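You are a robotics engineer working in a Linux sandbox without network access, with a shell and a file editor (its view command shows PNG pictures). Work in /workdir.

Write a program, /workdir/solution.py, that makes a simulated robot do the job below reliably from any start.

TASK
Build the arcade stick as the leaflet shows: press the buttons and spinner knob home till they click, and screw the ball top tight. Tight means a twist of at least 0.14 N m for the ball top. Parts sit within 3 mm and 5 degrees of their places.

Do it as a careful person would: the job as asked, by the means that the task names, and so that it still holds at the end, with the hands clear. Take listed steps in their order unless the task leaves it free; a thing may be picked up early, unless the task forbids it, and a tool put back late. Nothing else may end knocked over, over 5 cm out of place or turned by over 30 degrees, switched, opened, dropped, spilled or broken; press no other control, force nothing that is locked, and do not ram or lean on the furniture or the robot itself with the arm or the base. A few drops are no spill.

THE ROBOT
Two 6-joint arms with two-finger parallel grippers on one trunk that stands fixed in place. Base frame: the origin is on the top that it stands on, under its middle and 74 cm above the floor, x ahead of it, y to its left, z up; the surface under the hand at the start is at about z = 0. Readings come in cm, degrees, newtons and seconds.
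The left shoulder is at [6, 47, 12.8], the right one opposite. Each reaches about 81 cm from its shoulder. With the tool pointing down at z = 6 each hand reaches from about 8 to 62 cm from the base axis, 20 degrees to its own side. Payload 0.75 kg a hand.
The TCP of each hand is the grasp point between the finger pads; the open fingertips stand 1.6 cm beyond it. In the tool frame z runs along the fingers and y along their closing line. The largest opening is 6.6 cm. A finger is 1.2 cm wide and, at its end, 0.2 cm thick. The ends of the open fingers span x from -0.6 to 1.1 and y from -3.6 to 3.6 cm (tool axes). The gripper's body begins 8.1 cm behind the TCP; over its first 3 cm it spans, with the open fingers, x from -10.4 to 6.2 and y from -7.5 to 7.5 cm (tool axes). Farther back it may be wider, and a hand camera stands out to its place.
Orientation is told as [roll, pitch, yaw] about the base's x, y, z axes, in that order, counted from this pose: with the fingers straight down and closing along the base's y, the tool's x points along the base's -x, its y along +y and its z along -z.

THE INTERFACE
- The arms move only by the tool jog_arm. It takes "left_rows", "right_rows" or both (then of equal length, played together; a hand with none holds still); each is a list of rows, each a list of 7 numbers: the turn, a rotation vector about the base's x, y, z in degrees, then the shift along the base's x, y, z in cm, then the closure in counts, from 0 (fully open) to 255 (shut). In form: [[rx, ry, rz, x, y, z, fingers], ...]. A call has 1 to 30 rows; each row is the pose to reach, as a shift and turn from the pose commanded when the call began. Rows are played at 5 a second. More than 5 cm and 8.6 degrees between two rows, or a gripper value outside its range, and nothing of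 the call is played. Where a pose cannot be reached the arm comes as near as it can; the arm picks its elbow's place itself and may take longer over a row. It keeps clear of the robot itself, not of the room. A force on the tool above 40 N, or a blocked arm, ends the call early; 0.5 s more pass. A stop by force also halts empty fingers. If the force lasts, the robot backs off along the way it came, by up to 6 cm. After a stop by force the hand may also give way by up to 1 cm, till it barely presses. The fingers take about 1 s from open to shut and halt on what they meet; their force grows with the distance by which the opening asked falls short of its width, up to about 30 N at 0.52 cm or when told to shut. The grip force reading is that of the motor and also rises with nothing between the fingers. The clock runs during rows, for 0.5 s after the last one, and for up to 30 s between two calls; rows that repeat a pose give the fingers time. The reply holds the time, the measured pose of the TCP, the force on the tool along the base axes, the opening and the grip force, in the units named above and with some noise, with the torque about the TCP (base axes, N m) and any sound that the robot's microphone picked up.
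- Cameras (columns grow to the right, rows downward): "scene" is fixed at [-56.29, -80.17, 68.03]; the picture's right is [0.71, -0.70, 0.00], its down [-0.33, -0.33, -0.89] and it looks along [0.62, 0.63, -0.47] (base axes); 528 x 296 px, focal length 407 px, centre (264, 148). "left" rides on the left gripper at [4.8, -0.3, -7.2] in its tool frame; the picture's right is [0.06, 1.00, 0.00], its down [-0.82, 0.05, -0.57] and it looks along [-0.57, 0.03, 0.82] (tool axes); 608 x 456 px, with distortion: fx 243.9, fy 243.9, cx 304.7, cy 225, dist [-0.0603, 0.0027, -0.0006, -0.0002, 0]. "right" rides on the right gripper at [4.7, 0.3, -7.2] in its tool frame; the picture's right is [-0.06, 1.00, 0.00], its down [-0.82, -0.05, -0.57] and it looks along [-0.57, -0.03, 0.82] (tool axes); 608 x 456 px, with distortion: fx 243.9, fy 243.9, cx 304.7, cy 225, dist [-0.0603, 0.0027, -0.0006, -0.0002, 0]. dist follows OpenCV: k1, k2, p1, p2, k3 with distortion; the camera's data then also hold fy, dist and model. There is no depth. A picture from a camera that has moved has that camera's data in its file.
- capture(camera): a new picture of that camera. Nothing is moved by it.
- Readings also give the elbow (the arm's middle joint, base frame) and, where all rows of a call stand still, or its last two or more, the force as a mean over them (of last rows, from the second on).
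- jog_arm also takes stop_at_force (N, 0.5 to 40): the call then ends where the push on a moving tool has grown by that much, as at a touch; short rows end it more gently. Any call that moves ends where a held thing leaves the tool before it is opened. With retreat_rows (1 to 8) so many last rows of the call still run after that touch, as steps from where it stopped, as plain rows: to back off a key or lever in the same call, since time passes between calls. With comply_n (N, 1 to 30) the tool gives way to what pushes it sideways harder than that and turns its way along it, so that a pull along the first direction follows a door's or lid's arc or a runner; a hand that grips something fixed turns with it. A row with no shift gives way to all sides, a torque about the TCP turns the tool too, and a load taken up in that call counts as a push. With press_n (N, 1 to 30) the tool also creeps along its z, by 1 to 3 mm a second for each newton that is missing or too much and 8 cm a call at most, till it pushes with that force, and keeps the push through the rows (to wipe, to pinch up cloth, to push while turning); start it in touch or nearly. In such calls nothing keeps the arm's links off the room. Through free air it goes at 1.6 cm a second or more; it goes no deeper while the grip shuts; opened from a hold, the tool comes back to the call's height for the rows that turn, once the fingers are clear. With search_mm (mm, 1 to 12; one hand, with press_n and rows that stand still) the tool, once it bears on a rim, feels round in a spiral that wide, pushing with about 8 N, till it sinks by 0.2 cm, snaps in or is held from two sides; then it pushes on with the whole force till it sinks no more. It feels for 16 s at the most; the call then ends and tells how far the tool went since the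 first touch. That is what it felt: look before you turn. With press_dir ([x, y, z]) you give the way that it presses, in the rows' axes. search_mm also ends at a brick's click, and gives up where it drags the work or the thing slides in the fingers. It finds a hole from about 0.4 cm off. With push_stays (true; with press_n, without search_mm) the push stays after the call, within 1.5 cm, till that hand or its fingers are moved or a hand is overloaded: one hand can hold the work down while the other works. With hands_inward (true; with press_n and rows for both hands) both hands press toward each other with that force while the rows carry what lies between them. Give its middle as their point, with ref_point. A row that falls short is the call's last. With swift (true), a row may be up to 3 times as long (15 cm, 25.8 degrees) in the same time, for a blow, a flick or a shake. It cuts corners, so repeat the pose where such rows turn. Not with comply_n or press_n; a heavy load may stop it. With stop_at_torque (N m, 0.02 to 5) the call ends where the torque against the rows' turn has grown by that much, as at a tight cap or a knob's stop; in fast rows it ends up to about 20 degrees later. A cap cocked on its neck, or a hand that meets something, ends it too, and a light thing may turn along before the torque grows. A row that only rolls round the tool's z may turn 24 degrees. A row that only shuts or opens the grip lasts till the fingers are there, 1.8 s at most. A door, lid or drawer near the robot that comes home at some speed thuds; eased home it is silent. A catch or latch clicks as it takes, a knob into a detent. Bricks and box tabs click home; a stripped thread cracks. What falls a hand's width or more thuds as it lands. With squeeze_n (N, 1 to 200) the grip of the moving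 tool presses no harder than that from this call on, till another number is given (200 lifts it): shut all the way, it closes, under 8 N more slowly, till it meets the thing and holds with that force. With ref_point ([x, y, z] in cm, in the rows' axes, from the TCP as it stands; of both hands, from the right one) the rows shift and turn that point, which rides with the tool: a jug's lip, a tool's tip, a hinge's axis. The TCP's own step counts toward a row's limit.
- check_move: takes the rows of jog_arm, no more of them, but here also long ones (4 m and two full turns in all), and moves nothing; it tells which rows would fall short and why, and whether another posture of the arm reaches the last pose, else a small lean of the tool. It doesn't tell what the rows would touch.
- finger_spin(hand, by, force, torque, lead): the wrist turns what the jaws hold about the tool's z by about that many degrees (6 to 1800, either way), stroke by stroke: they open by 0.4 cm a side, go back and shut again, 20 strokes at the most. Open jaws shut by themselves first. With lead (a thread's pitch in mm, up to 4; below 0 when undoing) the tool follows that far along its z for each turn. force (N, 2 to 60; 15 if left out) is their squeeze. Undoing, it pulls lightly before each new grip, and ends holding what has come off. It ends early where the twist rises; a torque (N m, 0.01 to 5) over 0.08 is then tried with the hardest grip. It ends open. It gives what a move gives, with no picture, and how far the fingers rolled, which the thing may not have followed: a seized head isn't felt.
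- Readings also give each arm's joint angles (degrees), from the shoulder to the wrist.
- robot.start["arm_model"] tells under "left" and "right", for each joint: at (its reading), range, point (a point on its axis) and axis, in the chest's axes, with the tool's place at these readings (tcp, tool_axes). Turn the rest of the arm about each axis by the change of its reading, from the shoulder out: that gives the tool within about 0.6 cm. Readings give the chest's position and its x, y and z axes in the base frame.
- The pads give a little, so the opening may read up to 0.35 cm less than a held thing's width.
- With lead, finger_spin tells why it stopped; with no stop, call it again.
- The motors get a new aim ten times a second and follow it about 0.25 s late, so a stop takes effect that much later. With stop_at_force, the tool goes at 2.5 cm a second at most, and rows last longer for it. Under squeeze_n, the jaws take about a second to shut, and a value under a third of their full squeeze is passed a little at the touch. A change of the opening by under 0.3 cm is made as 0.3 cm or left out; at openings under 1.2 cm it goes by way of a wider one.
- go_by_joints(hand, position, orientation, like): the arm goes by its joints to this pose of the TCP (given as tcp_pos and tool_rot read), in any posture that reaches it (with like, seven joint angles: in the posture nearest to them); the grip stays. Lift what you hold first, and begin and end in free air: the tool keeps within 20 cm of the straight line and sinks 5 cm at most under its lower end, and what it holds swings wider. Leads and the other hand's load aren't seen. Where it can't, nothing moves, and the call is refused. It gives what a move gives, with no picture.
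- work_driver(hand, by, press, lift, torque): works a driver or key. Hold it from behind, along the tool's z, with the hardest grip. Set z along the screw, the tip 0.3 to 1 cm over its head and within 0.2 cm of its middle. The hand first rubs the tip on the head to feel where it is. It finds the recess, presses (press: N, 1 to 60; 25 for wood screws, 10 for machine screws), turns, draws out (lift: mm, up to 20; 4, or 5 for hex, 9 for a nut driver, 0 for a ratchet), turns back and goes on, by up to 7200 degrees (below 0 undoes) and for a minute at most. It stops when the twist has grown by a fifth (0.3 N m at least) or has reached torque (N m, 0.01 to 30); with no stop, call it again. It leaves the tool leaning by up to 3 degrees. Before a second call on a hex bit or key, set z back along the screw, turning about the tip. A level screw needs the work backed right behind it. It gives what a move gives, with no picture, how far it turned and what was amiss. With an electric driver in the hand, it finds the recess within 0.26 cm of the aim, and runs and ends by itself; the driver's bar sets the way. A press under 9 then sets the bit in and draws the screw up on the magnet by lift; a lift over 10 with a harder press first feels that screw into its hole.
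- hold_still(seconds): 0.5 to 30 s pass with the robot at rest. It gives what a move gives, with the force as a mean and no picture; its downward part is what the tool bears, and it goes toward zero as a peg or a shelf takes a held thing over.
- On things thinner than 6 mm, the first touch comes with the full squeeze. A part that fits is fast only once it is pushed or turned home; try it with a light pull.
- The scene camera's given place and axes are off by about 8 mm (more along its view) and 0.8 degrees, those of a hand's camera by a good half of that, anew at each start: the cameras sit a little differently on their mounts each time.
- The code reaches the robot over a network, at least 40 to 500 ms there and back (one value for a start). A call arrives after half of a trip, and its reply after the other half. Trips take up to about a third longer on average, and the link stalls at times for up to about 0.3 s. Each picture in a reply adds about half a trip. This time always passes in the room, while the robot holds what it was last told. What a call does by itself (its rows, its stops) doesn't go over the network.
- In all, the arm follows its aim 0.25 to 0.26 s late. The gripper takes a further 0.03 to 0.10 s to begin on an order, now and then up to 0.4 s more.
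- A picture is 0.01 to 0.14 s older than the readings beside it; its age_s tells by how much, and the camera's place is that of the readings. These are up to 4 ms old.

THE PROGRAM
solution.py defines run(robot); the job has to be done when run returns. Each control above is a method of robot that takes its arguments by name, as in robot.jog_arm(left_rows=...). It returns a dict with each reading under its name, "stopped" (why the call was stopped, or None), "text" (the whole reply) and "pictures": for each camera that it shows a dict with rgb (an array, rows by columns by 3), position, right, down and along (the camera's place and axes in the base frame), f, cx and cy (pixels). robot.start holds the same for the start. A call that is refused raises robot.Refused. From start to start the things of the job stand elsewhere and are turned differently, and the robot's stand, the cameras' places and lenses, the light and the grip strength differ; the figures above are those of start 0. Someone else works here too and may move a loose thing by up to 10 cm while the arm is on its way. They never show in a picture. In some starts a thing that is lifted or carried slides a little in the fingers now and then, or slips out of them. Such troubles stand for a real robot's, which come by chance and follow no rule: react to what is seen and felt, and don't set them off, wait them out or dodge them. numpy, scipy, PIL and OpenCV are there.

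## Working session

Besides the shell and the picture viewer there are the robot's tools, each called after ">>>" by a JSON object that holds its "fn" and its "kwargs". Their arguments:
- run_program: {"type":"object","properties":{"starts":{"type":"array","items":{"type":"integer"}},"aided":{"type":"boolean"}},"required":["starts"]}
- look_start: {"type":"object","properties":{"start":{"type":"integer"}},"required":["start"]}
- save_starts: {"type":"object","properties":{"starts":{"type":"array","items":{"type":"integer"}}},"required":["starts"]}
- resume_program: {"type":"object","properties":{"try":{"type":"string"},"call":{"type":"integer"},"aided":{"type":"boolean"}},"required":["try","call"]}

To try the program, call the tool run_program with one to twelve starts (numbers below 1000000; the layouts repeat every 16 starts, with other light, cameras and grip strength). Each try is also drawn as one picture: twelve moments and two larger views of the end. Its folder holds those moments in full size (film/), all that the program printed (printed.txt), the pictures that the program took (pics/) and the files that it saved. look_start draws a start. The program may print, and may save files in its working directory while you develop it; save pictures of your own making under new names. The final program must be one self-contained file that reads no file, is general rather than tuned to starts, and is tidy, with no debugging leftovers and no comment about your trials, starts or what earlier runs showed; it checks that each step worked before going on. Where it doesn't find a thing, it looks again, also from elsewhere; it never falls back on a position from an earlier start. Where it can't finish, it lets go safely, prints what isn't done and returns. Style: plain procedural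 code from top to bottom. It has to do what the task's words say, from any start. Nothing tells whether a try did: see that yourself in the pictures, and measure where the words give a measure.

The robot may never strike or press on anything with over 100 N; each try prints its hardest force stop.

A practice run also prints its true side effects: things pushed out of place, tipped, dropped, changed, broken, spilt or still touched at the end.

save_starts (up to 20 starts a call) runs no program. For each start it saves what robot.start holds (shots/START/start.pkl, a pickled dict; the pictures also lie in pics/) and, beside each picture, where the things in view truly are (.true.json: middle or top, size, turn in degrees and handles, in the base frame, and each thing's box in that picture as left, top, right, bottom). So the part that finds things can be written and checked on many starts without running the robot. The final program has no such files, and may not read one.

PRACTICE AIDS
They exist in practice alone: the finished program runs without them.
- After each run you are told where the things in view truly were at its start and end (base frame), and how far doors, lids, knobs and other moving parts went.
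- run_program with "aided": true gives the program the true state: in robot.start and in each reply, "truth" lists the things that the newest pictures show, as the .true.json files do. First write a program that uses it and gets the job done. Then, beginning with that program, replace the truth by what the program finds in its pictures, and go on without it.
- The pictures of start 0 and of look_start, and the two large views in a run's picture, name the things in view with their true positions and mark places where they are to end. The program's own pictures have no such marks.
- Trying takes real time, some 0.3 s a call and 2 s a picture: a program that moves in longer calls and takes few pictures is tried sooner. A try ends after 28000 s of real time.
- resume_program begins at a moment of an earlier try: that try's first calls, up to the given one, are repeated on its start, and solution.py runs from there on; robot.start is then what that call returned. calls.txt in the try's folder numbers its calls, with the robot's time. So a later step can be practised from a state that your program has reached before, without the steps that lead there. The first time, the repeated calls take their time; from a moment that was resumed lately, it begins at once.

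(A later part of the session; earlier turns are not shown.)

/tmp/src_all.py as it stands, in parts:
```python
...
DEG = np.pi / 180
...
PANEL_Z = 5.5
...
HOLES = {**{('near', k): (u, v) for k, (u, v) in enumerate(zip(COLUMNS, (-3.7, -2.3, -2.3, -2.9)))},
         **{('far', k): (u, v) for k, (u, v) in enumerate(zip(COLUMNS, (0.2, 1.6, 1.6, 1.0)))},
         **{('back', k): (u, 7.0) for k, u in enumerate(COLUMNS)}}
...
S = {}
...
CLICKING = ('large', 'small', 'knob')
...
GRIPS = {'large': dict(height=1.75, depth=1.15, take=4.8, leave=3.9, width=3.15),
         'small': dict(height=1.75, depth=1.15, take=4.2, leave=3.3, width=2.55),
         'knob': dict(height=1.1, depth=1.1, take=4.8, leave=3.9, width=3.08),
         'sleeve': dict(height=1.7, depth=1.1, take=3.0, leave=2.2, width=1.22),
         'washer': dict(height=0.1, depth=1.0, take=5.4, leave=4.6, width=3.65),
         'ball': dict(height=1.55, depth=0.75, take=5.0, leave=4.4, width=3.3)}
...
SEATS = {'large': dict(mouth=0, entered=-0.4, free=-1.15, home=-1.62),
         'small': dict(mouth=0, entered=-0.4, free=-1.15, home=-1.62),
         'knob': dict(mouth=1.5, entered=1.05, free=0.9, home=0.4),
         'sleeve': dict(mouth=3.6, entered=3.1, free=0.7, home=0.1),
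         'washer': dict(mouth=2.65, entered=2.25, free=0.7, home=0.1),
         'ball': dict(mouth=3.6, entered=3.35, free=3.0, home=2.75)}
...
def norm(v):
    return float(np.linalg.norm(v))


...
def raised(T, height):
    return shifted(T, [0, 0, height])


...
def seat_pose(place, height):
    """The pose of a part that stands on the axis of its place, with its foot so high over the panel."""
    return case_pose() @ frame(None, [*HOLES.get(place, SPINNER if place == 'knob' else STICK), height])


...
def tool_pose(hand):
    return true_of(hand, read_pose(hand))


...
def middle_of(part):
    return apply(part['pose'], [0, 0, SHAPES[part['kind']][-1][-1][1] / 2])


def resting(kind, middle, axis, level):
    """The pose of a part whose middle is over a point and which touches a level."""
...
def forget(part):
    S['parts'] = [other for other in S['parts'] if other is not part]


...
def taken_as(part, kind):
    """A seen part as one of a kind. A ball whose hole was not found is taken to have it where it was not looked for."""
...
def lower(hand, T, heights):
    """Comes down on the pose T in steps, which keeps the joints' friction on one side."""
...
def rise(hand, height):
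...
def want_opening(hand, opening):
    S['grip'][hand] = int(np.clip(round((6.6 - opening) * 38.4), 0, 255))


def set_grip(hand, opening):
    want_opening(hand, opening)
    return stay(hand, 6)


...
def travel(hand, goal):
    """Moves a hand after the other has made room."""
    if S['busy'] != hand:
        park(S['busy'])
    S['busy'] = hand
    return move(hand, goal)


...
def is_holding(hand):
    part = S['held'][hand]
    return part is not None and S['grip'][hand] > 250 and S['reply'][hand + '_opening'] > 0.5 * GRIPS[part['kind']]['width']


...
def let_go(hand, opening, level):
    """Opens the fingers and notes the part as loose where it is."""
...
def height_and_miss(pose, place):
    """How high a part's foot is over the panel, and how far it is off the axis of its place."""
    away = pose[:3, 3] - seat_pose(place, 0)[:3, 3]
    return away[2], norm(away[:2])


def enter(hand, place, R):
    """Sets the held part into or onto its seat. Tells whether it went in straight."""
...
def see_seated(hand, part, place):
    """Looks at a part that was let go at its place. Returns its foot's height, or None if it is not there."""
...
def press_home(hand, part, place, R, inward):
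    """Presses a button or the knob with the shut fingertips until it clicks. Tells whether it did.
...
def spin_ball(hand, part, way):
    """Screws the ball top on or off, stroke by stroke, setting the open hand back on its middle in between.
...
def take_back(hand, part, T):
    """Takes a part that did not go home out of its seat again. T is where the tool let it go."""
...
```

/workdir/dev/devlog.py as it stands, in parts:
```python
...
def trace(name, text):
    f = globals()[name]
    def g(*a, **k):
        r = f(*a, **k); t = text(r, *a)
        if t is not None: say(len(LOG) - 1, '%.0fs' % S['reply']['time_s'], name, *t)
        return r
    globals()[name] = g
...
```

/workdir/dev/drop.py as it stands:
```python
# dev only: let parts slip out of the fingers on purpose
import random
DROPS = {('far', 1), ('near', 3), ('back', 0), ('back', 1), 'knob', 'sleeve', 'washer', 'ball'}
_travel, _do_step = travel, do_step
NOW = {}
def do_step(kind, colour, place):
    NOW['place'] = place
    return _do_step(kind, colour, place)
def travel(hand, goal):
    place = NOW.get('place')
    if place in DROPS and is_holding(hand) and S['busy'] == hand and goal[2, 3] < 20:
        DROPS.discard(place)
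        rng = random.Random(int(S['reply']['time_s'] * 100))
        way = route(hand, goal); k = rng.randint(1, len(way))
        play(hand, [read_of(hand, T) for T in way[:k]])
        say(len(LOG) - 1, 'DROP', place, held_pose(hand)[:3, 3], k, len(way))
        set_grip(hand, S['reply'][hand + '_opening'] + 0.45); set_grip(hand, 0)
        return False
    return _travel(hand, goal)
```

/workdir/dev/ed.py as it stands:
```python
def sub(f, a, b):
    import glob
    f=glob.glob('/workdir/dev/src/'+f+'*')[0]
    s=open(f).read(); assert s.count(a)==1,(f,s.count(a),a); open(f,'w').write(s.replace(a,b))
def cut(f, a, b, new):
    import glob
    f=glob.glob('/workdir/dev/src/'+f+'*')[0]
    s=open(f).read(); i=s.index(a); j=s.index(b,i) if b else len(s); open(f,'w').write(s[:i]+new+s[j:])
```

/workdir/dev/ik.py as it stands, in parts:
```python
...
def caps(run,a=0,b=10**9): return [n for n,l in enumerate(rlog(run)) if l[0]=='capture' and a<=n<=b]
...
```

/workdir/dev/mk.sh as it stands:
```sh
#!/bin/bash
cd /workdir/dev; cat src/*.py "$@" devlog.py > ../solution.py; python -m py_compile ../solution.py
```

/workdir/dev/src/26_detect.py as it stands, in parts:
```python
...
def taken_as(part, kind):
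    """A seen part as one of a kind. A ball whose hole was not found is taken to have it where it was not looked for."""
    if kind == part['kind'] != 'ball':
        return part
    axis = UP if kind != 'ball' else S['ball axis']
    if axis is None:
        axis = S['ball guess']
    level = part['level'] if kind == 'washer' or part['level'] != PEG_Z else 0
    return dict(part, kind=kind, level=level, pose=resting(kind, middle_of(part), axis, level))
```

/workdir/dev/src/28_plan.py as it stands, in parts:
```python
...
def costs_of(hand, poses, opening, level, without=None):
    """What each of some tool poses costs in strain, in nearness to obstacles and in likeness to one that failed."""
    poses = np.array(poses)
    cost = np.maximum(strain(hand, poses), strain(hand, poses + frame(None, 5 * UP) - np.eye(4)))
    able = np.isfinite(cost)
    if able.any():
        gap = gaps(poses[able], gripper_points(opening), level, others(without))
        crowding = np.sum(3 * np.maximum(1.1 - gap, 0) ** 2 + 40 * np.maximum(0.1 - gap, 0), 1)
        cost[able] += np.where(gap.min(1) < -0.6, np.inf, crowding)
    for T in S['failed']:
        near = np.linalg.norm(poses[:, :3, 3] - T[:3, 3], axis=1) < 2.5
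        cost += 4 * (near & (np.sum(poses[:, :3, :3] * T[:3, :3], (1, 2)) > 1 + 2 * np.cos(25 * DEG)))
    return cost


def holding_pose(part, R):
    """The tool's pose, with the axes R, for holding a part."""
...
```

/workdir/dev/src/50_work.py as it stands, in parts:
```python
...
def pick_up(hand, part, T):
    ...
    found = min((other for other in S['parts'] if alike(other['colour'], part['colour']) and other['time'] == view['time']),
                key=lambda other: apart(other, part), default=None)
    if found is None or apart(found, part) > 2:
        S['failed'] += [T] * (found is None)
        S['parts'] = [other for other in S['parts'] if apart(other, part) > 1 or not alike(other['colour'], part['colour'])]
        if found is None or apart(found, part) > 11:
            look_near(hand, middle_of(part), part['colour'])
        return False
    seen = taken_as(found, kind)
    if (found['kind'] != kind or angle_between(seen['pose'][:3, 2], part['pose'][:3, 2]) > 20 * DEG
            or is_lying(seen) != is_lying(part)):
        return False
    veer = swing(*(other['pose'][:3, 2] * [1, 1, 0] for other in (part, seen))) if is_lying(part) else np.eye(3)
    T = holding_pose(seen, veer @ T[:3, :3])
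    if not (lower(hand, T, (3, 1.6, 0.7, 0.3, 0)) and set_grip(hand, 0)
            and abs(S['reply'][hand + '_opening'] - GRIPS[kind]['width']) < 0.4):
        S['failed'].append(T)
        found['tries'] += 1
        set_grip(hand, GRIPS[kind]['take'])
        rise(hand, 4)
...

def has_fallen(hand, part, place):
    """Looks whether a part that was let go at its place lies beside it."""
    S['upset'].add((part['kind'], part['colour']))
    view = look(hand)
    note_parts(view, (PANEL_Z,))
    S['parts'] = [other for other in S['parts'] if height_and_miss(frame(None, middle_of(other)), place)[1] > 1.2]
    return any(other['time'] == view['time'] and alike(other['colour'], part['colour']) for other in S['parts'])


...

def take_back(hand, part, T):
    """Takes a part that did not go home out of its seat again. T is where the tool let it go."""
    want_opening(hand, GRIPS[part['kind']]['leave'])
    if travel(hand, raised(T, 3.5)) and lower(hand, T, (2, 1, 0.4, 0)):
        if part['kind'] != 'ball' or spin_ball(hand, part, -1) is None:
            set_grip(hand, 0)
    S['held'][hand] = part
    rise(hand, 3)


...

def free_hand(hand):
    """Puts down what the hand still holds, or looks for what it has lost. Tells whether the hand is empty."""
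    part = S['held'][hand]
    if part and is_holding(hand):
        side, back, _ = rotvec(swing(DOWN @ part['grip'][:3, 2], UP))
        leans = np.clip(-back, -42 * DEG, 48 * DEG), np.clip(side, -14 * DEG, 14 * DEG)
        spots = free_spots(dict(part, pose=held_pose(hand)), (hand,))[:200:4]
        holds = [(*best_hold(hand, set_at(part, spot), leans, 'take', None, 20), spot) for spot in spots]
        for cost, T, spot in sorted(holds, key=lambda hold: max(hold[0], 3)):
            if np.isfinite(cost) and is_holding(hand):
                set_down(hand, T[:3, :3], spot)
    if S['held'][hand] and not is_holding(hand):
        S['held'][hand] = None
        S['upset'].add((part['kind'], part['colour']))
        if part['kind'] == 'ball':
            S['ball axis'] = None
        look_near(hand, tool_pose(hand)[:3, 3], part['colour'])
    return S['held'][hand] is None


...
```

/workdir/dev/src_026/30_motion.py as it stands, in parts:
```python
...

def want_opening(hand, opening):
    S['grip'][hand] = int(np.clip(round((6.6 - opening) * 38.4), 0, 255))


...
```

```bash
cd /workdir/dev; export OMP_NUM_THREADS=1; python - <<'E'
from ed import *
cut('50','def take_back','def free_hand','''def take_back(hand, part, T, opening):
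    """Takes a part that did not go home out of its seat again, with the tool at T."""
    want_opening(hand, opening)
    S['held'][hand] = None
    if travel(hand, raised(T, 3.5)) and lower(hand, T, (2, 1, 0.4, 0)):
        if part['kind'] != 'ball' or spin_ball(hand, part, -1) is None:
            set_grip(hand, 0)
    S['held'][hand] = part
    if not is_holding(hand):
        set_grip(hand, opening)
    rise(hand, 3)


def install(hand, place, R):
    """Fits the held part. Tells whether it is home. One that slips out over its seat may have fallen into it."""
    part = S['held'][hand]
    kind, seat = part['kind'], SEATS[part['kind']]
    S['heard'] = ''
    part['tries'] += 1
    for _ in range(4):
        entered = enter(hand, place, R)
        if entered or not is_holding(hand):
            break
        rise(hand, 3)
    release, opening = tool_pose(hand), GRIPS[kind]['leave']
    if entered:
        fast = kind != 'ball' or (spin_ball(hand, part, 1) or 0) > 720
        forget(let_go(hand, opening, PANEL_Z))
        rise(hand, 3.5)
    elif is_holding(hand) or height_and_miss(release, place)[1] > 5:
        S['upset'].add((kind, part['colour']))
        return False
    else:
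        release, opening = holding_pose(dict(part, pose=seat_pose(place, seat['free'] + 0.8)), R), GRIPS[kind]['take']
        fast = kind != 'ball'
        forget(let_go(hand, opening, PANEL_Z))
        travel(hand, raised(release, 3))
    height = see_seated(hand, part, place)
    if height is None and has_fallen(hand, part, place):
        return False
    if kind in CLICKING and height is not None:
        fast = any(press_home(hand, part, place, R, inward) for inward in (0.12, 0.4, -0.15))
        height = seat['home']
    if not fast or height is None or height > seat['home'] + 0.3:
        take_back(hand, part, release, opening)
        return False
    S['fitted'][place] = part
    S['doubts'] = 0
    return True


''')
sub('50','''    want_opening(hand, opening)
    S['held'][hand] = None
    if travel(hand, raised(T, 3.5))''','''    want_opening(hand, opening)
    if travel(hand, raised(T, 3.5))''')
sub('50','''def has_fallen(hand, part, place):
    """Looks whether a part that was let go at its place lies beside it."""
    S['upset'].add((part['kind'], part['colour']))
''','''def note_fall(part):
    S['upset'].add((part['kind'], part['colour']))
    if part['kind'] == 'ball':
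        S['ball axis'] = None


def has_fallen(hand, part, place):
    """Looks whether a part that was let go at its place lies beside it."""
    note_fall(part)
''')
sub('50','''        S['upset'].add((part['kind'], part['colour']))
        if part['kind'] == 'ball':
            S['ball axis'] = None
        look_near''','''        note_fall(part)
        look_near''')
sub('50','''    seen = taken_as(found, kind)
''','''    seen = taken_as(found, kind)
    if kind == 'sleeve' and seen['pose'][:3, 2] @ part['pose'][:3, 2] < 0:
        seen = dict(seen, pose=resting(kind, middle_of(seen), -seen['pose'][:3, 2], seen['level']))
''')
sub('26','''    """A seen part as one of a kind. A ball whose hole was not found is taken to have it where it was not looked for."""
''','''    """A seen part as one of a kind.

    A button over a hole sits half in it. A ball whose hole was not found has it where it was not looked for.
    """
    if kind in ('large', 'small') and part['level'] == PANEL_Z:
        for place in HOLES:
            if place not in S['fitted'] and norm((middle_of(part) - seat_pose(place, 0)[:3, 3])[:2]) < 1.2:
                return dict(part, kind=kind, pose=seat_pose(place, -0.6))
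''')
sub('28','''    for T in S['failed']:
        near = np.linalg.norm(poses[:, :3, 3] - T[:3, 3], axis=1) < 2.5
        cost += 4 * (near & (np.sum(poses[:, :3, :3] * T[:3, :3], (1, 2)) > 1 + 2 * np.cos(25 * DEG)))
    return cost
''','''    failures = sum((np.linalg.norm(poses[:, :3, 3] - T[:3, 3], axis=1) < 2.5)
                   & (np.sum(poses[:, :3, :3] * T[:3, :3], (1, 2)) > 1 + 2 * np.cos(25 * DEG)) for T in S['failed'])
    return cost + 4 * failures ** 2
''')
E
grep -n "sum(" src/28_plan.py | head -20; python - <<'E'
import sys;sys.path.insert(0,'/workdir/dev')
from ik import *
for run,n in (('027_start64',358),('027_start67',738)): print(caps(run,n-14,n+2))
E
```

```text
25:    points = np.einsum('nij,kj->nki', poses[:, :3, :3], balls[:, :3]) + poses[:, None, :3, 3]
69:    pitch = np.arccos(np.sum(forearm * fingers, 1))
71:    twist = np.arccos(np.clip(np.sum(hinge * np.cross(UP, outward), 1), -1, 1))
72:    roll = np.arccos(np.clip(np.sum(hinge * poses[:, :3, 1], 1), -1, 1))
75:    room = away - 14 - np.minimum(5.5 * roll, 4.5) - 6 * np.sum(fingers * outward, 1)
90:        crowding = np.sum(3 * np.maximum(1.1 - gap, 0) ** 2 + 40 * np.maximum(0.1 - gap, 0), 1)
92:    failures = sum((np.linalg.norm(poses[:, :3, 3] - T[:3, 3], axis=1) < 2.5)
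93:                   & (np.sum(poses[:, :3, :3] * T[:3, :3], (1, 2)) > 1 + 2 * np.cos(25 * DEG)) for T in S['failed'])
135:    return spots[np.argsort(np.sum(np.maximum(np.abs(radii - 42) - 9, 0) ** 2, 1) / 14 + spots[:, 3])]
153:    take_cost = {way: takes[way][0] + np.sum(np.square(np.array(way[1]) / [30, 10] / DEG)) for way in ways}
[351]
[727, 730, 732]
```

```bash
cd /workdir/dev; sed -e "s/k = rng.randint(1, len(way))/k = len(way) - rng.randint(0, 4) if goal[2, 3] > 9 else 0/; s/^DROPS = .*/DROPS = {('far', 0), ('near', 1), ('far', 3), ('near', 3), ('back', 1), ('back', 3), 'knob', 'sleeve', 'washer', 'ball'}/; s/goal\[2, 3\] < 20/9 < goal[2, 3] < 20 and height_and_miss(goal, place)[1] < 3/" drop.py > drop2.py; cat drop2.py | sed -n '3p;11p;14p'; cat >> devlog.py <<'E'
trace('has_fallen', lambda r, *a: [r])
trace('take_back', lambda r, h, *a: [is_holding(h), S['reply'][h + '_opening']])
E
./mk.sh drop2.py
```

```text
DROPS = {('far', 0), ('near', 1), ('far', 3), ('near', 3), ('back', 1), ('back', 3), 'knob', 'sleeve', 'washer', 'ball'}
    if place in DROPS and is_holding(hand) and S['busy'] == hand and 9 < goal[2, 3] < 20 and height_and_miss(goal, place)[1] < 3:
        way = route(hand, goal); k = len(way) - rng.randint(0, 4) if goal[2, 3] > 9 else 0
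```

>>> {"fn": "run_program", "kwargs": {"starts": [66,69,71], "aided": true}}

```text
start 66: the program ran to its end; ended at 2216 s after 1229 calls; force stops 0; side effects: fs ball on the floor; picture: runs/028_start66/film.png
truly, at the start (base frame, cm): arcade stick case middle [32.4, -4.7, 4.6], turned -92.0 degrees; shaft sleeve middle [29.0, 29.5, 1.3], turned 131.0 degrees; dust washer middle [37.8, 27.0, 2.1], turned -90.0 degrees; large arcade button middle [29.0, -27.9, 1.2], turned -169.0 degrees; large arcade button middle [43.6, -31.8, 1.2], turned 168.0 degrees; large arcade button middle [16.7, -15.2, 1.2], turned -69.0 degrees; large arcade button middle [15.4, -1.3, 1.2], turned -21.0 degrees; large arcade button middle [6.4, -23.2, 1.2], turned 112.0 degrees; large arcade button middle [10.0, -30.6, 1.2], turned -168.0 degrees; large arcade button middle [17.6, -37.5, 1.2], turned -95.0 degrees; large arcade button middle [23.6, -46.1, 1.2], turned -35.0 degrees; small arcade button middle [23.2, 21.6, 1.2], turned -122.0 degrees; small arcade button middle [8.7, 3.4, 1.2], turned -98.0 degrees; small arcade button middle [48.4, 37.8, 1.2], turned 111.0 degrees; small arcade button middle [14.7, 36.1, 1.2], turned 69.0 degrees; spinner knob middle [44.5, 29.6, 0.9], turned -42.0 degrees
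truly, at the end (base frame, cm): arcade stick case middle [32.4, -4.7, 4.6], turned -92.0 degrees; shaft sleeve middle [31.6, 5.2, 6.9], turned 177.0 degrees; dust washer middle [31.7, 5.2, 5.7], turned -149.0 degrees; large arcade button middle [29.1, -14.8, 5.2], turned 91.0 degrees; large arcade button middle [28.7, -3.7, 5.2], turned -62.0 degrees; large arcade button middle [33.9, -7.6, 5.2], turned 2.0 degrees; large arcade button middle [30.0, -7.4, 5.2], turned -90.0 degrees; large arcade button middle [33.7, -11.3, 5.2], turned 78.0 degrees; large arcade button middle [29.8, -11.1, 5.2], turned 153.0 degrees; large arcade button middle [33.0, -14.9, 5.2], turned -68.0 degrees; large arcade button middle [32.6, -3.9, 5.2], turned 55.0 degrees; small arcade button middle [39.4, -4.2, 5.2], turned -170.0 degrees; small arcade button middle [39.1, -11.5, 5.2], turned 164.0 degrees; small arcade button middle [39.3, -7.8, 5.2], turned 54.0 degrees; small arcade button middle [39.0, -15.2, 5.2], turned -106.0 degrees; spinner knob middle [39.4, 5.4, 6.8], turned -124.0 degrees
Not done: red ball at ball

start 69: the program ran to its end; ended at 1494 s after 684 calls; force stops 1, the hardest at 40 N; side effects: none; picture: runs/028_start69/film.png
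truly, at the start (base frame, cm): arcade stick case middle [34.8, 2.0, 4.6], turned -90.0 degrees; shaft sleeve middle [34.8, 30.8, 1.3], turned 157.0 degrees; dust washer middle [42.8, 32.0, 2.1], turned -90.0 degrees; large arcade button middle [34.4, -23.1, 1.2], turned 123.0 degrees; large arcade button middle [43.8, -43.7, 1.2], turned 21.0 degrees; large arcade button middle [51.0, -25.9, 1.2], turned 134.0 degrees; large arcade button middle [34.2, -32.6, 1.2], turned 160.0 degrees; large arcade button middle [19.5, -15.0, 1.2], turned -71.0 degrees; large arcade button middle [14.7, -32.2, 1.2], turned 129.0 degrees; large arcade button middle [23.8, -33.5, 1.2], turned -138.0 degrees; large arcade button middle [53.3, -17.6, 1.2], turned 89.0 degrees; small arcade button middle [12.7, 23.2, 1.2], turned 27.0 degrees; small arcade button middle [20.6, 26.8, 1.2], turned 172.0 degrees; small arcade button middle [16.5, 2.1, 1.2], turned -171.0 degrees; small arcade button middle [35.9, 24.1, 1.2], turned 16.0 degrees; spinner knob middle [28.5, 38.4, 0.9], turned -61.0 degrees
truly, at the end (base frame, cm): arcade stick case middle [34.8, 2.0, 4.6], turned -90.0 degrees; shaft sleeve middle [34.8, 30.8, 1.3], turned 157.0 degrees; dust washer middle [42.8, 32.0, 2.1], turned -90.0 degrees; large arcade button middle [35.0, 2.8, 5.2], turned 155.0 degrees; large arcade button middle [31.1, 2.8, 5.2], turned 60.0 degrees; large arcade button middle [36.4, -0.8, 5.2], turned -166.0 degrees; large arcade button middle [35.8, -8.2, 5.2], turned -59.0 degrees; large arcade button middle [31.9, -8.2, 5.2], turned 87.0 degrees; small arcade button middle [12.7, 23.2, 1.2], turned 27.0 degrees; small arcade button middle [33.6, 1.1, 7.0], turned 106.0 degrees; spinner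 knob middle [28.5, 38.4, 0.9], turned -61.0 degrees; ball top middle [41.0, 41.0, 2.4], turned 63.0 degrees; peg board middle [42.8, 32.0, 1.2], turned -90.0 degrees
Not done: orange small at ('back', 2)
Not done: white small at ('back', 3)
Not done: grey knob at knob
Not done: red sleeve at sleeve
Not done: red washer at washer
Not done: red ball at ball

start 71: the program ran to its end; ended at 2834 s after 1409 calls; force stops 2, the hardest at 40 N; side effects: none; picture: runs/028_start71/film.png
truly, at the start (base frame, cm): arcade stick case middle [27.5, 9.7, 4.6], turned -90.0 degrees; shaft sleeve middle [34.3, 51.0, 1.3], turned 131.0 degrees; dust washer middle [40.4, 38.7, 2.1], turned -114.0 degrees; large arcade button middle [9.9, 13.5, 1.2], turned 107.0 degrees; large arcade button middle [12.4, -25.9, 1.2], turned -170.0 degrees; large arcade button middle [13.7, -15.5, 1.2], turned 101.0 degrees; large arcade button middle [33.3, -17.3, 1.2], turned -38.0 degrees; large arcade button middle [42.8, 22.8, 1.2], turned 73.0 degrees; large arcade button middle [19.0, -22.7, 1.2], turned 20.0 degrees; large arcade button middle [34.1, -27.8, 1.2], turned -130.0 degrees; large arcade button middle [16.3, -33.0, 1.2], turned 54.0 degrees; small arcade button middle [23.8, 43.2, 1.2], turned -71.0 degrees; small arcade button middle [27.5, 36.4, 1.2], turned 128.0 degrees; small arcade button middle [30.5, 47.4, 1.2], turned 178.0 degrees; small arcade button middle [43.4, 12.9, 1.2], turned 7.0 degrees; spinner knob middle [19.6, 30.1, 0.9], turned -128.0 degrees
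truly, at the end (base frame, cm): arcade stick case middle [27.5, 9.7, 4.6], turned -90.0 degrees; shaft sleeve middle [26.3, 19.5, 6.9], turned 123.0 degrees; dust washer middle [26.4, 19.6, 5.7], turned -70.0 degrees; large arcade button middle [27.7, 10.5, 5.2], turned 92.0 degrees; large arcade button middle [23.8, 10.5, 5.2], turned 163.0 degrees; large arcade button middle [29.1, 6.9, 5.2], turned 101.0 degrees; large arcade button middle [25.2, 6.9, 5.2], turned -16.0 degrees; large arcade button middle [29.0, 3.2, 5.2], turned 123.0 degrees; large arcade button middle [25.1, 3.2, 5.2], turned 14.0 degrees; large arcade button middle [28.4, -0.5, 5.2], turned 159.0 degrees; large arcade button middle [24.5, -0.5, 5.2], turned 132.0 degrees; small arcade button middle [34.4, -0.5, 5.2], turned -111.0 degrees; small arcade button middle [34.4, 3.2, 5.2], turned 90.0 degrees; small arcade button middle [34.5, 6.9, 5.2], turned 81.0 degrees; small arcade button middle [34.5, 10.5, 5.2], turned 6.0 degrees; spinner knob middle [34.1, 20.1, 6.8], turned -55.0 degrees
```

```bash
cd /workdir/dev; for s in 66 69 71; do ./sy 028_start$s 0 9999 140 | awk '/DROP/{on=1} on{print} /do_step/{on=0}' | grep -v -E 'press_n|see_held ok|press_home OK|finger_spin|see_hole|travel FAIL|enter FAIL 0|plan_carry|choose' > /tmp/d$s.txt; done; wc -l /tmp/d66.txt /tmp/d69.txt /tmp/d71.txt; tail -32 /tmp/d66.txt; echo; tail -42 /tmp/d69.txt
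```

```text
   93 /tmp/d66.txt
  200 /tmp/d69.txt
  818 /tmp/d71.txt
 1111 total
928 enter OK [0.48 0.1 0.72]
932 see_seated OK [0.19 0.04 0.8 ] (spinn, [39.4, 5.4, 6.9], 0)
944 do_step ===== OK (knob, grey, knob)
954 DROP sleeve [29.14 9.54 12.4 ] 13 16
958 look_near (left, array([29.36, 9.36, 15.2 ]), red)
958 plan_turn (left, tilt, -14, 49, side, 0.0, roll, 96, -79, array([16. , 16. , 0. , 0.03])) 17.0
968 pick_up OK 1.2 red sleeve [16. 5. 0.6] L0 up0.02 m0.89 s16 v0.9 (shaft, [15.2, 5.9, 4.2], 90)
978 plan_turn (left, tilt, -21, 7, side, 0.0, roll, -76, 12, array([16., 16., 0., 0.])) 0.4
980 pick_up FAIL 3.0 None (shaft, [14.6, 16.3, 0.7], 90)
980 plan_turn (left, tilt, 42, -42, side, 0.0, roll, 97, -92, array([24. , 20. , 0. , 0.03])) 3.3
990 pick_up OK 1.2 red sleeve [15.2 16. 0.5] L0 up0.03 m0.90 s20 v1.0 (shaft, [14.8, 16.8, 3.3], 91)
1009 pick_up OK 1.2 red sleeve [23.9 20. 1.2] L0 up1.00 m0.83 s16 v1.0 (shaft, [22.7, 20.8, 3.8], 1)
1019 enter OK [2.16 0.1 0.44]
1023 see_seated OK [-0.08 0.03 0.93] (shaft, [31.6, 5.2, 6.9], 0)
1023 do_step ===== OK (sleeve, red, sleeve)
1034 DROP washer [33.58 7.24 14.16] 13 17
1039 see_seated FAIL [-0.07 0.01 0.19] (shaft, [31.6, 5.2, 6.9], 0)
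1040 has_fallen True
1050 pick_up OK 3.63 red washer [33.7 7.3 5.7] L5.5 up1.00 m1.00 s17 v1.0 (dust , [33.0, 8.3, 9.2], 2)
1061 enter OK [0.11 0.11 0.48]
1065 see_seated OK [-0.03 0.09 0.96] (dust , [31.7, 5.2, 5.7], 0)
1065 do_step ===== OK (washer, red, washer)
1079 DROP ball [30.52 3.58 14.19] 24 28
 1081 {} heard: thud, thud
1084 see_seated FAIL [0.04 0. 0.2 ] (dust , [31.7, 5.2, 5.7], 0)
1085 has_fallen False
1095 take_back False 4.98
1103 look_near (left, array([32.23, 4.63, 14.82]), red)
1144 survey True [ 32.61 -5.33 266.43] [48.47 -0.33] [38.6 26.19]
1186 survey True [ 32.61 -5.34 266.44] [47.78 -0.24] [38.6 26.19]
1228 survey True [ 32.6 -5.34 266.46] [48.47 -0.33] [38.6 26.19]
1228 do_step ===== FAIL (ball, red, ball)

 512 {} stops so far: 1, the hardest at 40 N
 513 {} stops so far: 1, the hardest at 40 N
513 pick_up OK 2.56 orange small [20.7 26.5 1.2] L0 up1.00 m0.82 s17 v1.0 (small, [20.2, 27.2, 4.0], 1)
 514 {} stops so far: 1, the hardest at 40 N
 516 {} stops so far: 1, the hardest at 40 N
 517 {} stops so far: 1, the hardest at 40 N
518 keep_case_in_sight ok (101, 72)
 519 {} stops so far: 1, the hardest at 40 N
 520 {} stops so far: 1, the hardest at 40 N
 521 {} stops so far: 1, the hardest at 40 N
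 522 {} stops so far: 1, the hardest at 40 N
 523 {} stops so far: 1, the hardest at 40 N
 524 {} stops so far: 1, the hardest at 40 N
 525 {} stops so far: 1, the hardest at 40 N
527 keep_case_in_sight ok (107, 79)
527 enter FAIL [0.06 0.4 1.02]
 528 {} stops so far: 1, the hardest at 40 N
 529 {} stops so far: 1, the hardest at 40 N
530 keep_case_in_sight ok (154, 123)
 531 {} stops so far: 1, the hardest at 40 N
 532 {} stops so far: 1, the hardest at 40 N
533 keep_case_in_sight ok (130, 101)
 534 {} stops so far: 1, the hardest at 40 N
 535 {} stops so far: 1, the hardest at 40 N
 536 {} stops so far: 1, the hardest at 40 N
 537 {} stops so far: 1, the hardest at 40 N
 538 {} stops so far: 1, the hardest at 40 N
 539 {} stops so far: 1, the hardest at 40 N
542 keep_case_in_sight ok (96, 72)
542 enter OK [-0.46 0.12 9.26]
 543 {} stops so far: 1, the hardest at 40 N
 544 {} stops so far: 1, the hardest at 40 N
 545 {} stops so far: 1, the hardest at 40 N
546 see_seated OK [0.2 0.02 1. ] (small, [41.8, -0.8, 5.3], 0)
 547 {} stops so far: 1, the hardest at 40 N
 548 {} stops so far: 1, the hardest at 40 N
 549 {} stops so far: 1, the hardest at 40 N
 550 {} stops so far: 1, the hardest at 40 N
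 551 {} stops so far: 1, the hardest at 40 N
 556 {} stops so far: 1, the hardest at 40 N
 557 {} stops so far: 1, the hardest at 40 N
557 do_step ===== OK (small, orange, (back, 1))
```

```bash
cd /workdir/dev; ls; wc -l src/*; cat mk.sh; cat sy; cat sm
```

```text
an1.py
an2.py
an3.py
an4.py
ba.pkl
ba.py
base.py
devlog.py
drop.py
drop2.py
e1.py
e2.py
e3.py
ed.py
ent.pkl
err.py
err2.py
fing.py
held.pkl
hist.py
ik.py
knob.pkl
lay.pkl
lay.py
load.py
mk.sh
mkset.py
mksur.py
neutral.pkl
prof.py
res.py
set
sm
src
src_025
src_026
sur
sy
t1.py
t10.py
t11.py
t12.py
t13.py
t14.py
t15.py
t16.py
t17.py
t18.py
t19.py
t2.py
t20.py
t21.py
t22.py
t23.py
t24.py
t25.py
t26.py
t27.py
t28.py
t29.py
t3.py
t30.py
t31.py
t32.py
t33.py
t34.py
t35.py
t36.py
t37.py
t38.py
t39.py
t4.py
t40.py
t41.py
t42.py
t43.py
t44.py
t45.py
t46.py
t47.py
t48.py
t49.py
t5.py
t50.py
t51.py
t52.py
t53.py
t54.py
t55.py
t6.py
t7.py
t8.py
t9.py
util.py
x10.py
x11.py
x12.py
x4.py
x5.py
x6.py
x7.py
x8.py
x9.py
xcommon.py
   53 src/00_head.py
   51 src/01_parts.py
  229 src/10_geometry.py
  290 src/20_vision.py
   77 src/22_outline.py
   85 src/24_room.py
  294 src/26_detect.py
  196 src/28_plan.py
  173 src/30_motion.py
   96 src/40_look.py
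  377 src/50_work.py
 1921 total
#!/bin/bash
cd /workdir/dev; cat src/*.py "$@" devlog.py > ../solution.py; python -m py_compile ../solution.py
#!/bin/bash
# sy run from to : compact log
grep -v '^    [a-z]' /workdir/runs/$1/say.txt | awk -v a=${2:-0} -v b=${3:-99999} '{n=$1+0; if(n>=a&&n<=b||n==0)print}' | sed 's/  */ /g; s/the [a-z]* tool went since the first touch/went/; s/stopped in row [0-9]* ([a-z]* hand)/stop/; s/jog_arm //; s/ [0-9]*s / /' | tr -d "'" | cut -c1-${4:-150}
#!/bin/bash
# sm prefix : one line per run, then the unusual lines
for d in /workdir/runs/$1*; do r=$(basename $d)
echo "## $r ok=$(grep -c '===== OK' $d/say.txt) surveys=$(grep -c ' survey ' $d/say.txt) pickfail=$(grep -c 'pick_up FAIL' $d/say.txt) enterfail=$(grep -c 'enter FAIL' $d/say.txt) turns=$(grep -c plan_turn $d/say.txt)"
/workdir/dev/sy $r 0 99999 ${2:-130} | grep -E 'FAIL|left the tool|leant|Error|thud|look_near|force on|blocked|plan_turn|None inf|refus|short|crack' | grep -v 'keep_case_in_sight ok' | head -${3:-14}
done
```

```bash
cd /workdir/dev; ./sy 028_start69 557 700 | grep -v 'stops so far' | head -120
```

```text
557 press_home OK
557 do_step ===== OK (small, orange, (back, 1))
557 choose (small, orange, (back, 2)) None
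599 survey True [ 34.82 1.78 270.1 ] [51.93 7.41] [42.8 31.88] 
599 choose (small, orange, (back, 2)) None
641 survey True [ 34.81 1.81 270.07] [51.93 7.41] [42.8 31.88] 
641 choose (small, orange, (back, 2)) None
683 survey True [ 34.82 1.8 270.07] [51.93 7.41] [42.8 31.88] 
683 choose (small, orange, (back, 2)) None
683 do_step ===== FAIL (small, orange, (back, 2))
```

```bash
cd /workdir/dev; cat src/00_head.py src/01_parts.py src/10_geometry.py
```

```text
"""Builds the arcade stick as its leaflet shows. Lengths are in cm, angles in radians."""
import itertools
import re

import cv2
import numpy as np
from scipy import ndimage
from scipy.spatial.transform import Rotation

HANDS = ('left', 'right')
UP = np.array([0.0, 0.0, 1.0])
DOWN = np.diag([-1.0, 1.0, -1.0])
DEG = np.pi / 180

# The filter's state holds for each arm: joint offsets (6), sag (3), a shift (3), the camera mount's error (6)
# and an error that belongs to the present posture (6); then the case's x, y and yaw.
SLOT = {'left': slice(0, 24), 'right': slice(24, 48), 'case': slice(48, 51)}
ARM_SD = ([1 * DEG] * 3 + [3 * DEG] * 3 + [0.5 * DEG] * 3 + [0.2, 0.2, 0.4] + [0.35 * DEG] * 3 + [0.6] * 3
          + [0.08 * DEG] * 3 + [0.04] * 3)
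STIFFNESS = np.array([43, 265, 227, 10, 37, 10.0])

PANEL_Z = 5.5
COLUMNS = (-0.8, 2.8, 6.5, 10.2)
HOLES = {**{('near', k): (u, v) for k, (u, v) in enumerate(zip(COLUMNS, (-3.7, -2.3, -2.3, -2.9)))},
         **{('far', k): (u, v) for k, (u, v) in enumerate(zip(COLUMNS, (0.2, 1.6, 1.6, 1.0)))},
         **{('back', k): (u, 7.0) for k, u in enumerate(COLUMNS)}}
STICK, SPINNER, LETTERS = (-9.8, -1.2), (-10.5, 6.6), (4, -6)

# The leaflet's steps in their order: the part, its colour and its place.
STEPS = (('large', 'red', ('far', 0)), ('large', 'yellow', ('far', 1)),
         ('large', 'green', ('near', 0)), ('large', 'blue', ('near', 1)),
         ('large', 'blue', ('far', 2)), ('large', 'green', ('far', 3)),
         ('large', 'yellow', ('near', 2)), ('large', 'red', ('near', 3)),
         ('small', 'white', ('back', 0)), ('small', 'orange', ('back', 1)),
         ('small', 'orange', ('back', 2)), ('small', 'white', ('back', 3)),
         ('knob', 'grey', 'knob'), ('sleeve', 'red', 'sleeve'), ('washer', 'red', 'washer'), ('ball', 'red', 'ball'))
# Where the left hand looks round from, mirrored for the right: bearing, radius, height, roll and tilt.
SURVEY = ((25, 18, 27, 0, 0), (20, 33, 29, 0, 10), (-15, 42, 29, 0, 10), (-40, 30, 29, 0, 55), (-45, 46, 29, 0, 15),
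          (-60, 44, 29, 70, 0), (-65, 44, 29, -70, 0), (-95, 30, 27, 0, 0), (-65, 20, 27, 0, 0), (-25, 26, 27, 0, 0))

S = {}


STRIPES = ((-6.755, 3.52, (1, 0, 0.4)), (-7.775, 2.05, (1, 0.7, -0.2)), (-8.778, 0.61, (-0.3, 1, 0.8)))
LETTER_EDGES = (((5.52, -8.6), (5.52, -6.9), (-1, 0), 6), ((13.32, -8.6), (13.32, -6.9), (1, 0), 6),
                ((5.7, -6.715), (6.1, -6.715), (0, 1), 3), ((6.95, -8.87), (7.4, -8.87), (0, -1), 3))
FINGER_EDGES = (((1.31, 1.13, -0.57), (0.92, 0.25, 1.43), (1, 1, 0), 14),
                ((0.64, 0.0, 1.59), (0.15, 0.0, 1.6), (0, -1, 1), 6),
                ((-0.18, 0.02, 1.37), (-1.63, 0.42, -2.54), (-1, -1, 0), 14))
FINGER_SHADOW = (((-0.1, 0, 1.6), (0.9, 0, 1.6), (0.9, 0.2, 1.6), (1.65, 1.9, -2.3), (2.2, 1.6, -3.4), (2.3, 5.5, -3.6),
                  (0, 9, -6.5), (-3.4, 0.7, -7)),)


# Each part is a body of revolution: convex pieces, each a list of (radius, height over the part's foot).
SHAPES = {
    'large': (((1.42, 0), (1.46, 0.1), (1.45, 1.6)), ((1.665, 1.62), (1.665, 1.72), (1.55, 1.96)),
              ((1.25, 2.0), (1.25, 2.25), (1.06, 2.38), (0.5, 2.5))),
    'small': (((1.12, 0), (1.17, 0.1), (1.15, 1.6)), ((1.365, 1.62), (1.365, 1.75), (1.25, 1.96)),
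              ((0.96, 2.0), (0.96, 2.25), (0.78, 2.39), (0.4, 2.5))),
    'knob': (((1.54, 0), (1.62, 0.1), (1.62, 1.62), (1.49, 1.8)),),
    'sleeve': (((0.64, 0), (0.64, 2.55)),),
    'washer': (((1.88, 0), (1.87, 0.19)),),
    'ball': (tuple((1.75 * np.sin(a), 1.55 - 1.75 * np.cos(a)) for a in np.linspace(0.483, 3.05, 19)),)}
COLOURS = {'red': (1, 0.2, 0.18), 'orange': (1, 0.5, 0.1), 'yellow': (1, 0.8, 0.12), 'green': (0.2, 1, 0.35),
           'blue': (0.2, 0.42, 1), 'white': (1, 1, 1), 'grey': (1, 1, 1)}


HUES = {'red': (0, 7.5), 'orange': (22, 6), 'yellow': (45, 5), 'green': (131, 14), 'blue': (218, 12)}
# The rings that show on the parts without a colour, seen from below and from above.
FACE_RIMS = {'small': (((1.14, 0.05),), ((1.33, 1.82), (0.97, 2.1))), 'knob': (((1.57, 0.03),), ((1.5, 1.79),) * 2)}
# A ring on a part's top whose near half shows from close by: radius, height, and whether it is lighter outside.
CREASES = {'large': (1.305, 1.96, 1), 'small': (1.01, 1.96, 1), 'knob': (1.59, 1.66, -1)}
# The leans, in degrees, at which a fallen part comes to rest.
FALLS = {'large': (83, 148, 180), 'small': (83, 143, 180), 'knob': (90, 180), 'sleeve': (90,)}
CLICKING = ('large', 'small', 'knob')
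PEG_Z = 2.0
CLOSE = 12
TIGHT, PITCH, STROKE = 0.25, 1.0, 120
FALLEN = 14 * DEG
PADS = np.array([0.25, 0, 1])

# How a part is held: the height on its axis that the pads take, how far beyond the TCP that lies,
# and the opening to take it, to let it go and as it reads while it is held.
GRIPS = {'large': dict(height=1.75, depth=1.15, take=4.8, leave=3.9, width=3.15),
         'small': dict(height=1.75, depth=1.15, take=4.2, leave=3.3, width=2.55),
         'knob': dict(height=1.1, depth=1.1, take=4.8, leave=3.9, width=3.08),
         'sleeve': dict(height=1.7, depth=1.1, take=3.0, leave=2.2, width=1.22),
         'washer': dict(height=0.1, depth=1.0, take=5.4, leave=4.6, width=3.65),
         'ball': dict(height=1.55, depth=0.75, take=5.0, leave=4.4, width=3.3)}

# Heights of a part's foot over the panel: where it meets its seat, where it has entered,
# where the fingers let it go and where it is home.
SEATS = {'large': dict(mouth=0, entered=-0.4, free=-1.15, home=-1.62),
         'small': dict(mouth=0, entered=-0.4, free=-1.15, home=-1.62),
         'knob': dict(mouth=1.5, entered=1.05, free=0.9, home=0.4),
         'sleeve': dict(mouth=3.6, entered=3.1, free=0.7, home=0.1),
         'washer': dict(mouth=2.65, entered=2.25, free=0.7, home=0.1),
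         'ball': dict(mouth=3.6, entered=3.35, free=3.0, home=2.75)}

LEAFLET_LEAN = 60 * DEG
# The leaflet's print in rough: a shade and the corners of its patch, to the right of the middle and up the page.
LEAFLET_PRINT = ((0.2, (-16, 4.2, -14, 9.1, -4.2, 6.5, -6.2, 1.7)), (0.2, (4.7, 1.7, 15.5, 1.7, 15.5, 8.3, 4.7, 8.3)),
                 (0.2, (-19.7, 21.3, -17.8, 25, -10.6, 23, -12, 19.3)), (0.6, (-19.5, 28, 0.4, 28, 0.4, 30, -19.5, 30)),
                 (0.55, (-10, 18.8, 19.6, 18.8, 19.6, 24.5, -10, 24.5)), (0.7, (-18, 10.5, 20, 10.5, 20, 15, -18, 15)))
# ---------------------------------------------------------------- geometry

def unit(v):
    v = np.asarray(v, float)
    return v / (np.linalg.norm(v, axis=-1, keepdims=True) + 1e-12)


def norm(v):
    return float(np.linalg.norm(v))


def wrap(angle):
    return (angle + np.pi) % (2 * np.pi) - np.pi


def turn(rotvec):
    return cv2.Rodrigues(np.asarray(rotvec, float))[0]


def rotvec(R):
    return Rotation.from_matrix(R).as_rotvec()


def spin(angle):
    return turn([0, 0, angle])


def swing(a, b):
    """The least rotation that takes direction a to direction b."""
    a, b = unit(a), unit(b)
    axis = np.cross(a, b)
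    if norm(axis) < 1e-9 and a @ b < 0:
        return turn(np.pi * unit(np.cross(a, [0.6, 0.8, 0.01])))
    return turn(unit(axis) * np.arctan2(norm(axis), a @ b))


def angle_between(a, b):
    return float(np.arccos(np.clip(unit(a) @ unit(b), -1, 1)))


def frame(R=None, p=(0, 0, 0)):
    T = np.eye(4)
    if R is not None:
        T[:3, :3] = R
    T[:3, 3] = p
    return T


def inverse(T):
    return frame(T[:3, :3].T, -T[:3, :3].T @ T[:3, 3])


def apply(T, points):
    return np.asarray(points, float) @ T[:3, :3].T + T[:3, 3]


def offset(x):
    return frame(turn(x[:3]), x[3:])


def offset_of(T):
    return np.r_[rotvec(T[:3, :3]), T[:3, 3]]


def spread_in(T, doubts):
    """The covariance of the pose T, whose errors are independent turns and shifts in the frame that T is given in."""
    back = T[:3, :3].T
    A = np.block([[back, np.zeros((3, 3))], [back @ np.cross(np.eye(3), T[:3, 3]).T, back]])
    return A @ np.diag(np.square(doubts)) @ A.T


def shifted(T, step):
    return frame(T[:3, :3], T[:3, 3] + np.asarray(step, float))


def raised(T, height):
    return shifted(T, [0, 0, height])


def ring(radius, z, count):
    a = np.arange(count) * 2 * np.pi / count
    return np.c_[radius * np.cos(a), radius * np.sin(a), np.full(count, float(z))]


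# ---------------------------------------------------------------- arm model

def joint_axes(hand, T):
    """Axes of the six joints and points on them, for the tool pose T."""
    shoulder = S['shoulder'][hand]
    upper, fore, palm = S['links']
    wrist = T[:3, 3] - palm * T[:3, 2]
    reach = wrist - shoulder
    span = min(norm(reach), upper + fore - 1e-3)
    side = unit(np.cross(UP, reach))
    lift = np.arccos(np.clip((upper ** 2 + span ** 2 - fore ** 2) / (2 * upper * span), -1, 1))
    elbow = shoulder + upper * turn(-side * lift) @ unit(reach)
    forearm = unit(wrist - elbow)
    axes = np.array([UP, side, side, forearm, unit(np.cross(forearm, T[:3, 2])), T[:3, 2]])
    return axes, np.array([shoulder, shoulder, elbow, wrist, wrist, wrist])


def true_of(hand, read, x=None):
    """Where the tool truly is when its pose reads as `read`."""
    x = (S['x'] if x is None else x)[SLOT[hand]]
    axes, points = joint_axes(hand, read)
    errors = x[:6].copy()
    for k, joint in enumerate((1, 2, 4)):
        lever = np.cross(read[:3, 3] - points[joint], -UP) @ axes[joint]
        errors[joint] += x[6 + k] * lever / 50
    T = read
    for axis, point, error in zip(axes[::-1], points[::-1], errors[::-1]):
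        R = turn(axis * error)
        T = frame(R, point - R @ point) @ T
    return shifted(T, x[9:12]) @ offset(x[18:24])


def read_of(hand, T):
    """The reading at which the tool truly is at T."""
    read = T
    for _ in range(4):
        got = true_of(hand, read)
        read = frame(T[:3, :3] @ got[:3, :3].T @ read[:3, :3], read[:3, 3] + T[:3, 3] - got[:3, 3])
    return read


def mount(hand, x=None):
    """The hand camera's pose in the tool frame."""
    x = (S['x'] if x is None else x)[SLOT[hand]]
    nominal = S['mount'][hand]
    return frame(turn(x[12:15]) @ nominal[:3, :3], nominal[:3, 3] + x[15:18])


def case_pose(x=None):
    """The middle of the panel's face: x to the player's right, y away from the player."""
    x = (S['x'] if x is None else x)[SLOT['case']]
    return frame(spin(x[2]), [x[0], x[1], PANEL_Z])


def seat_pose(place, height):
    """The pose of a part that stands on the axis of its place, with its foot so high over the panel."""
    return case_pose() @ frame(None, [*HOLES.get(place, SPINNER if place == 'knob' else STICK), height])


def read_pose(hand):
    reply = S['reply']
    R = Rotation.from_euler('xyz', reply[hand + '_tool_rot'], degrees=True).as_matrix() @ DOWN
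    return frame(R, reply[hand + '_tcp_pos'])


def tool_pose(hand):
    return true_of(hand, read_pose(hand))


def picture_pose(picture):
    u, _, vt = np.linalg.svd(np.array([picture['right'], picture['down'], picture['along']]).T)
    return frame(u @ vt, picture['position'])


def set_up(robot):
    S.clear()
    S.update(robot=robot, reply=robot.start, x=np.zeros(51), P=np.diag(np.square(ARM_SD * 2 + [0, 0, 0])),
             shoulder={}, mount={}, last_seen={}, grip={}, held={}, fitted={}, parts=[],
             leaflet=None, board=None, heard='', busy='right', upset=set(), doubts=0, failed=[])
    S['ball axis'], S['ball guess'] = UP, np.array([1.0, 0, 0])
    S['table colour'] = {hand: np.full(3, 140.0) for hand in HANDS}
    for hand in HANDS:
        model = robot.start['arm_model'][hand]
        points = np.array(model['point'])
        S['shoulder'][hand] = points[1] + robot.start['chest position']
        S['links'] = norm(points[3] - points[1]), norm(points[5] - points[3]), norm(model['tcp'] - points[5])
        S['mount'][hand] = inverse(read_pose(hand)) @ picture_pose(robot.start['pictures'][hand])
        S['last_seen'][hand] = read_pose(hand)
        S['grip'][hand] = 0
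        S['held'][hand] = None


# ---------------------------------------------------------------- self-calibration (a Kalman filter)

def slopes(predict, x):
    """How the pose given by predict(x) changes with each element of x."""
    back = inverse(predict(x))
    H = np.zeros((6, len(x)))
    for k in np.flatnonzero(np.diag(S['P']) > 0):
        D = back @ predict(x + 1e-5 * (np.arange(len(x)) == k))
        H[:, k] = np.r_[D[2, 1], D[0, 2], D[1, 0], D[:3, 3]] / 1e-5
    return H


def pose_spread(predict):
    H = slopes(predict, S['x'])
    return H @ S['P'] @ H.T + np.diag(np.square([3e-4] * 3 + [0.01] * 3))


def learn(predict, seen, before, after):
    """Takes in that a pose, expected with covariance `before`, was seen with covariance `after`."""
    x = S['x']
    for _ in range(3):
        H = slopes(predict, x)
        spread = H @ S['P'] @ H.T + np.diag(np.square([3e-4] * 3 + [0.01] * 3))
        gain = S['P'] @ H.T @ np.linalg.inv(spread)
        x = S['x'] + gain @ (offset_of(inverse(predict(x)) @ seen) + H @ (x - S['x']))
    information = np.linalg.inv(after) - np.linalg.inv(before)
    P = S['P'] - gain @ (spread - np.linalg.inv(np.linalg.inv(spread) + information)) @ gain.T
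    S['x'], S['P'] = x, (P + P.T) / 2


def forget_local_error(hand, read):
    """The part of the error that belongs to one posture fades as the hand moves on."""
    step = offset_of(inverse(S['last_seen'][hand]) @ read)
    keep = 0.9 * np.exp(-norm(step[3:]) / 15 - norm(step[:3]))
    S['last_seen'][hand] = read
    local = np.arange(51)[SLOT[hand]][18:]
    S['x'][local] *= keep
    S['P'][local] *= keep
    S['P'][:, local] *= keep
    S['P'][local, local] += (1 - keep ** 2) * np.square(ARM_SD[18:])


def doubt_case(shift, angle):
    where = np.arange(51)[SLOT['case']]
    S['P'][where, where] += np.square([shift, shift, angle])




def place_case(where):
    S['x'][SLOT['case']] = where
    S['P'][SLOT['case']] = S['P'][:, SLOT['case']] = 0
    doubt_case(3, 0.1)
```

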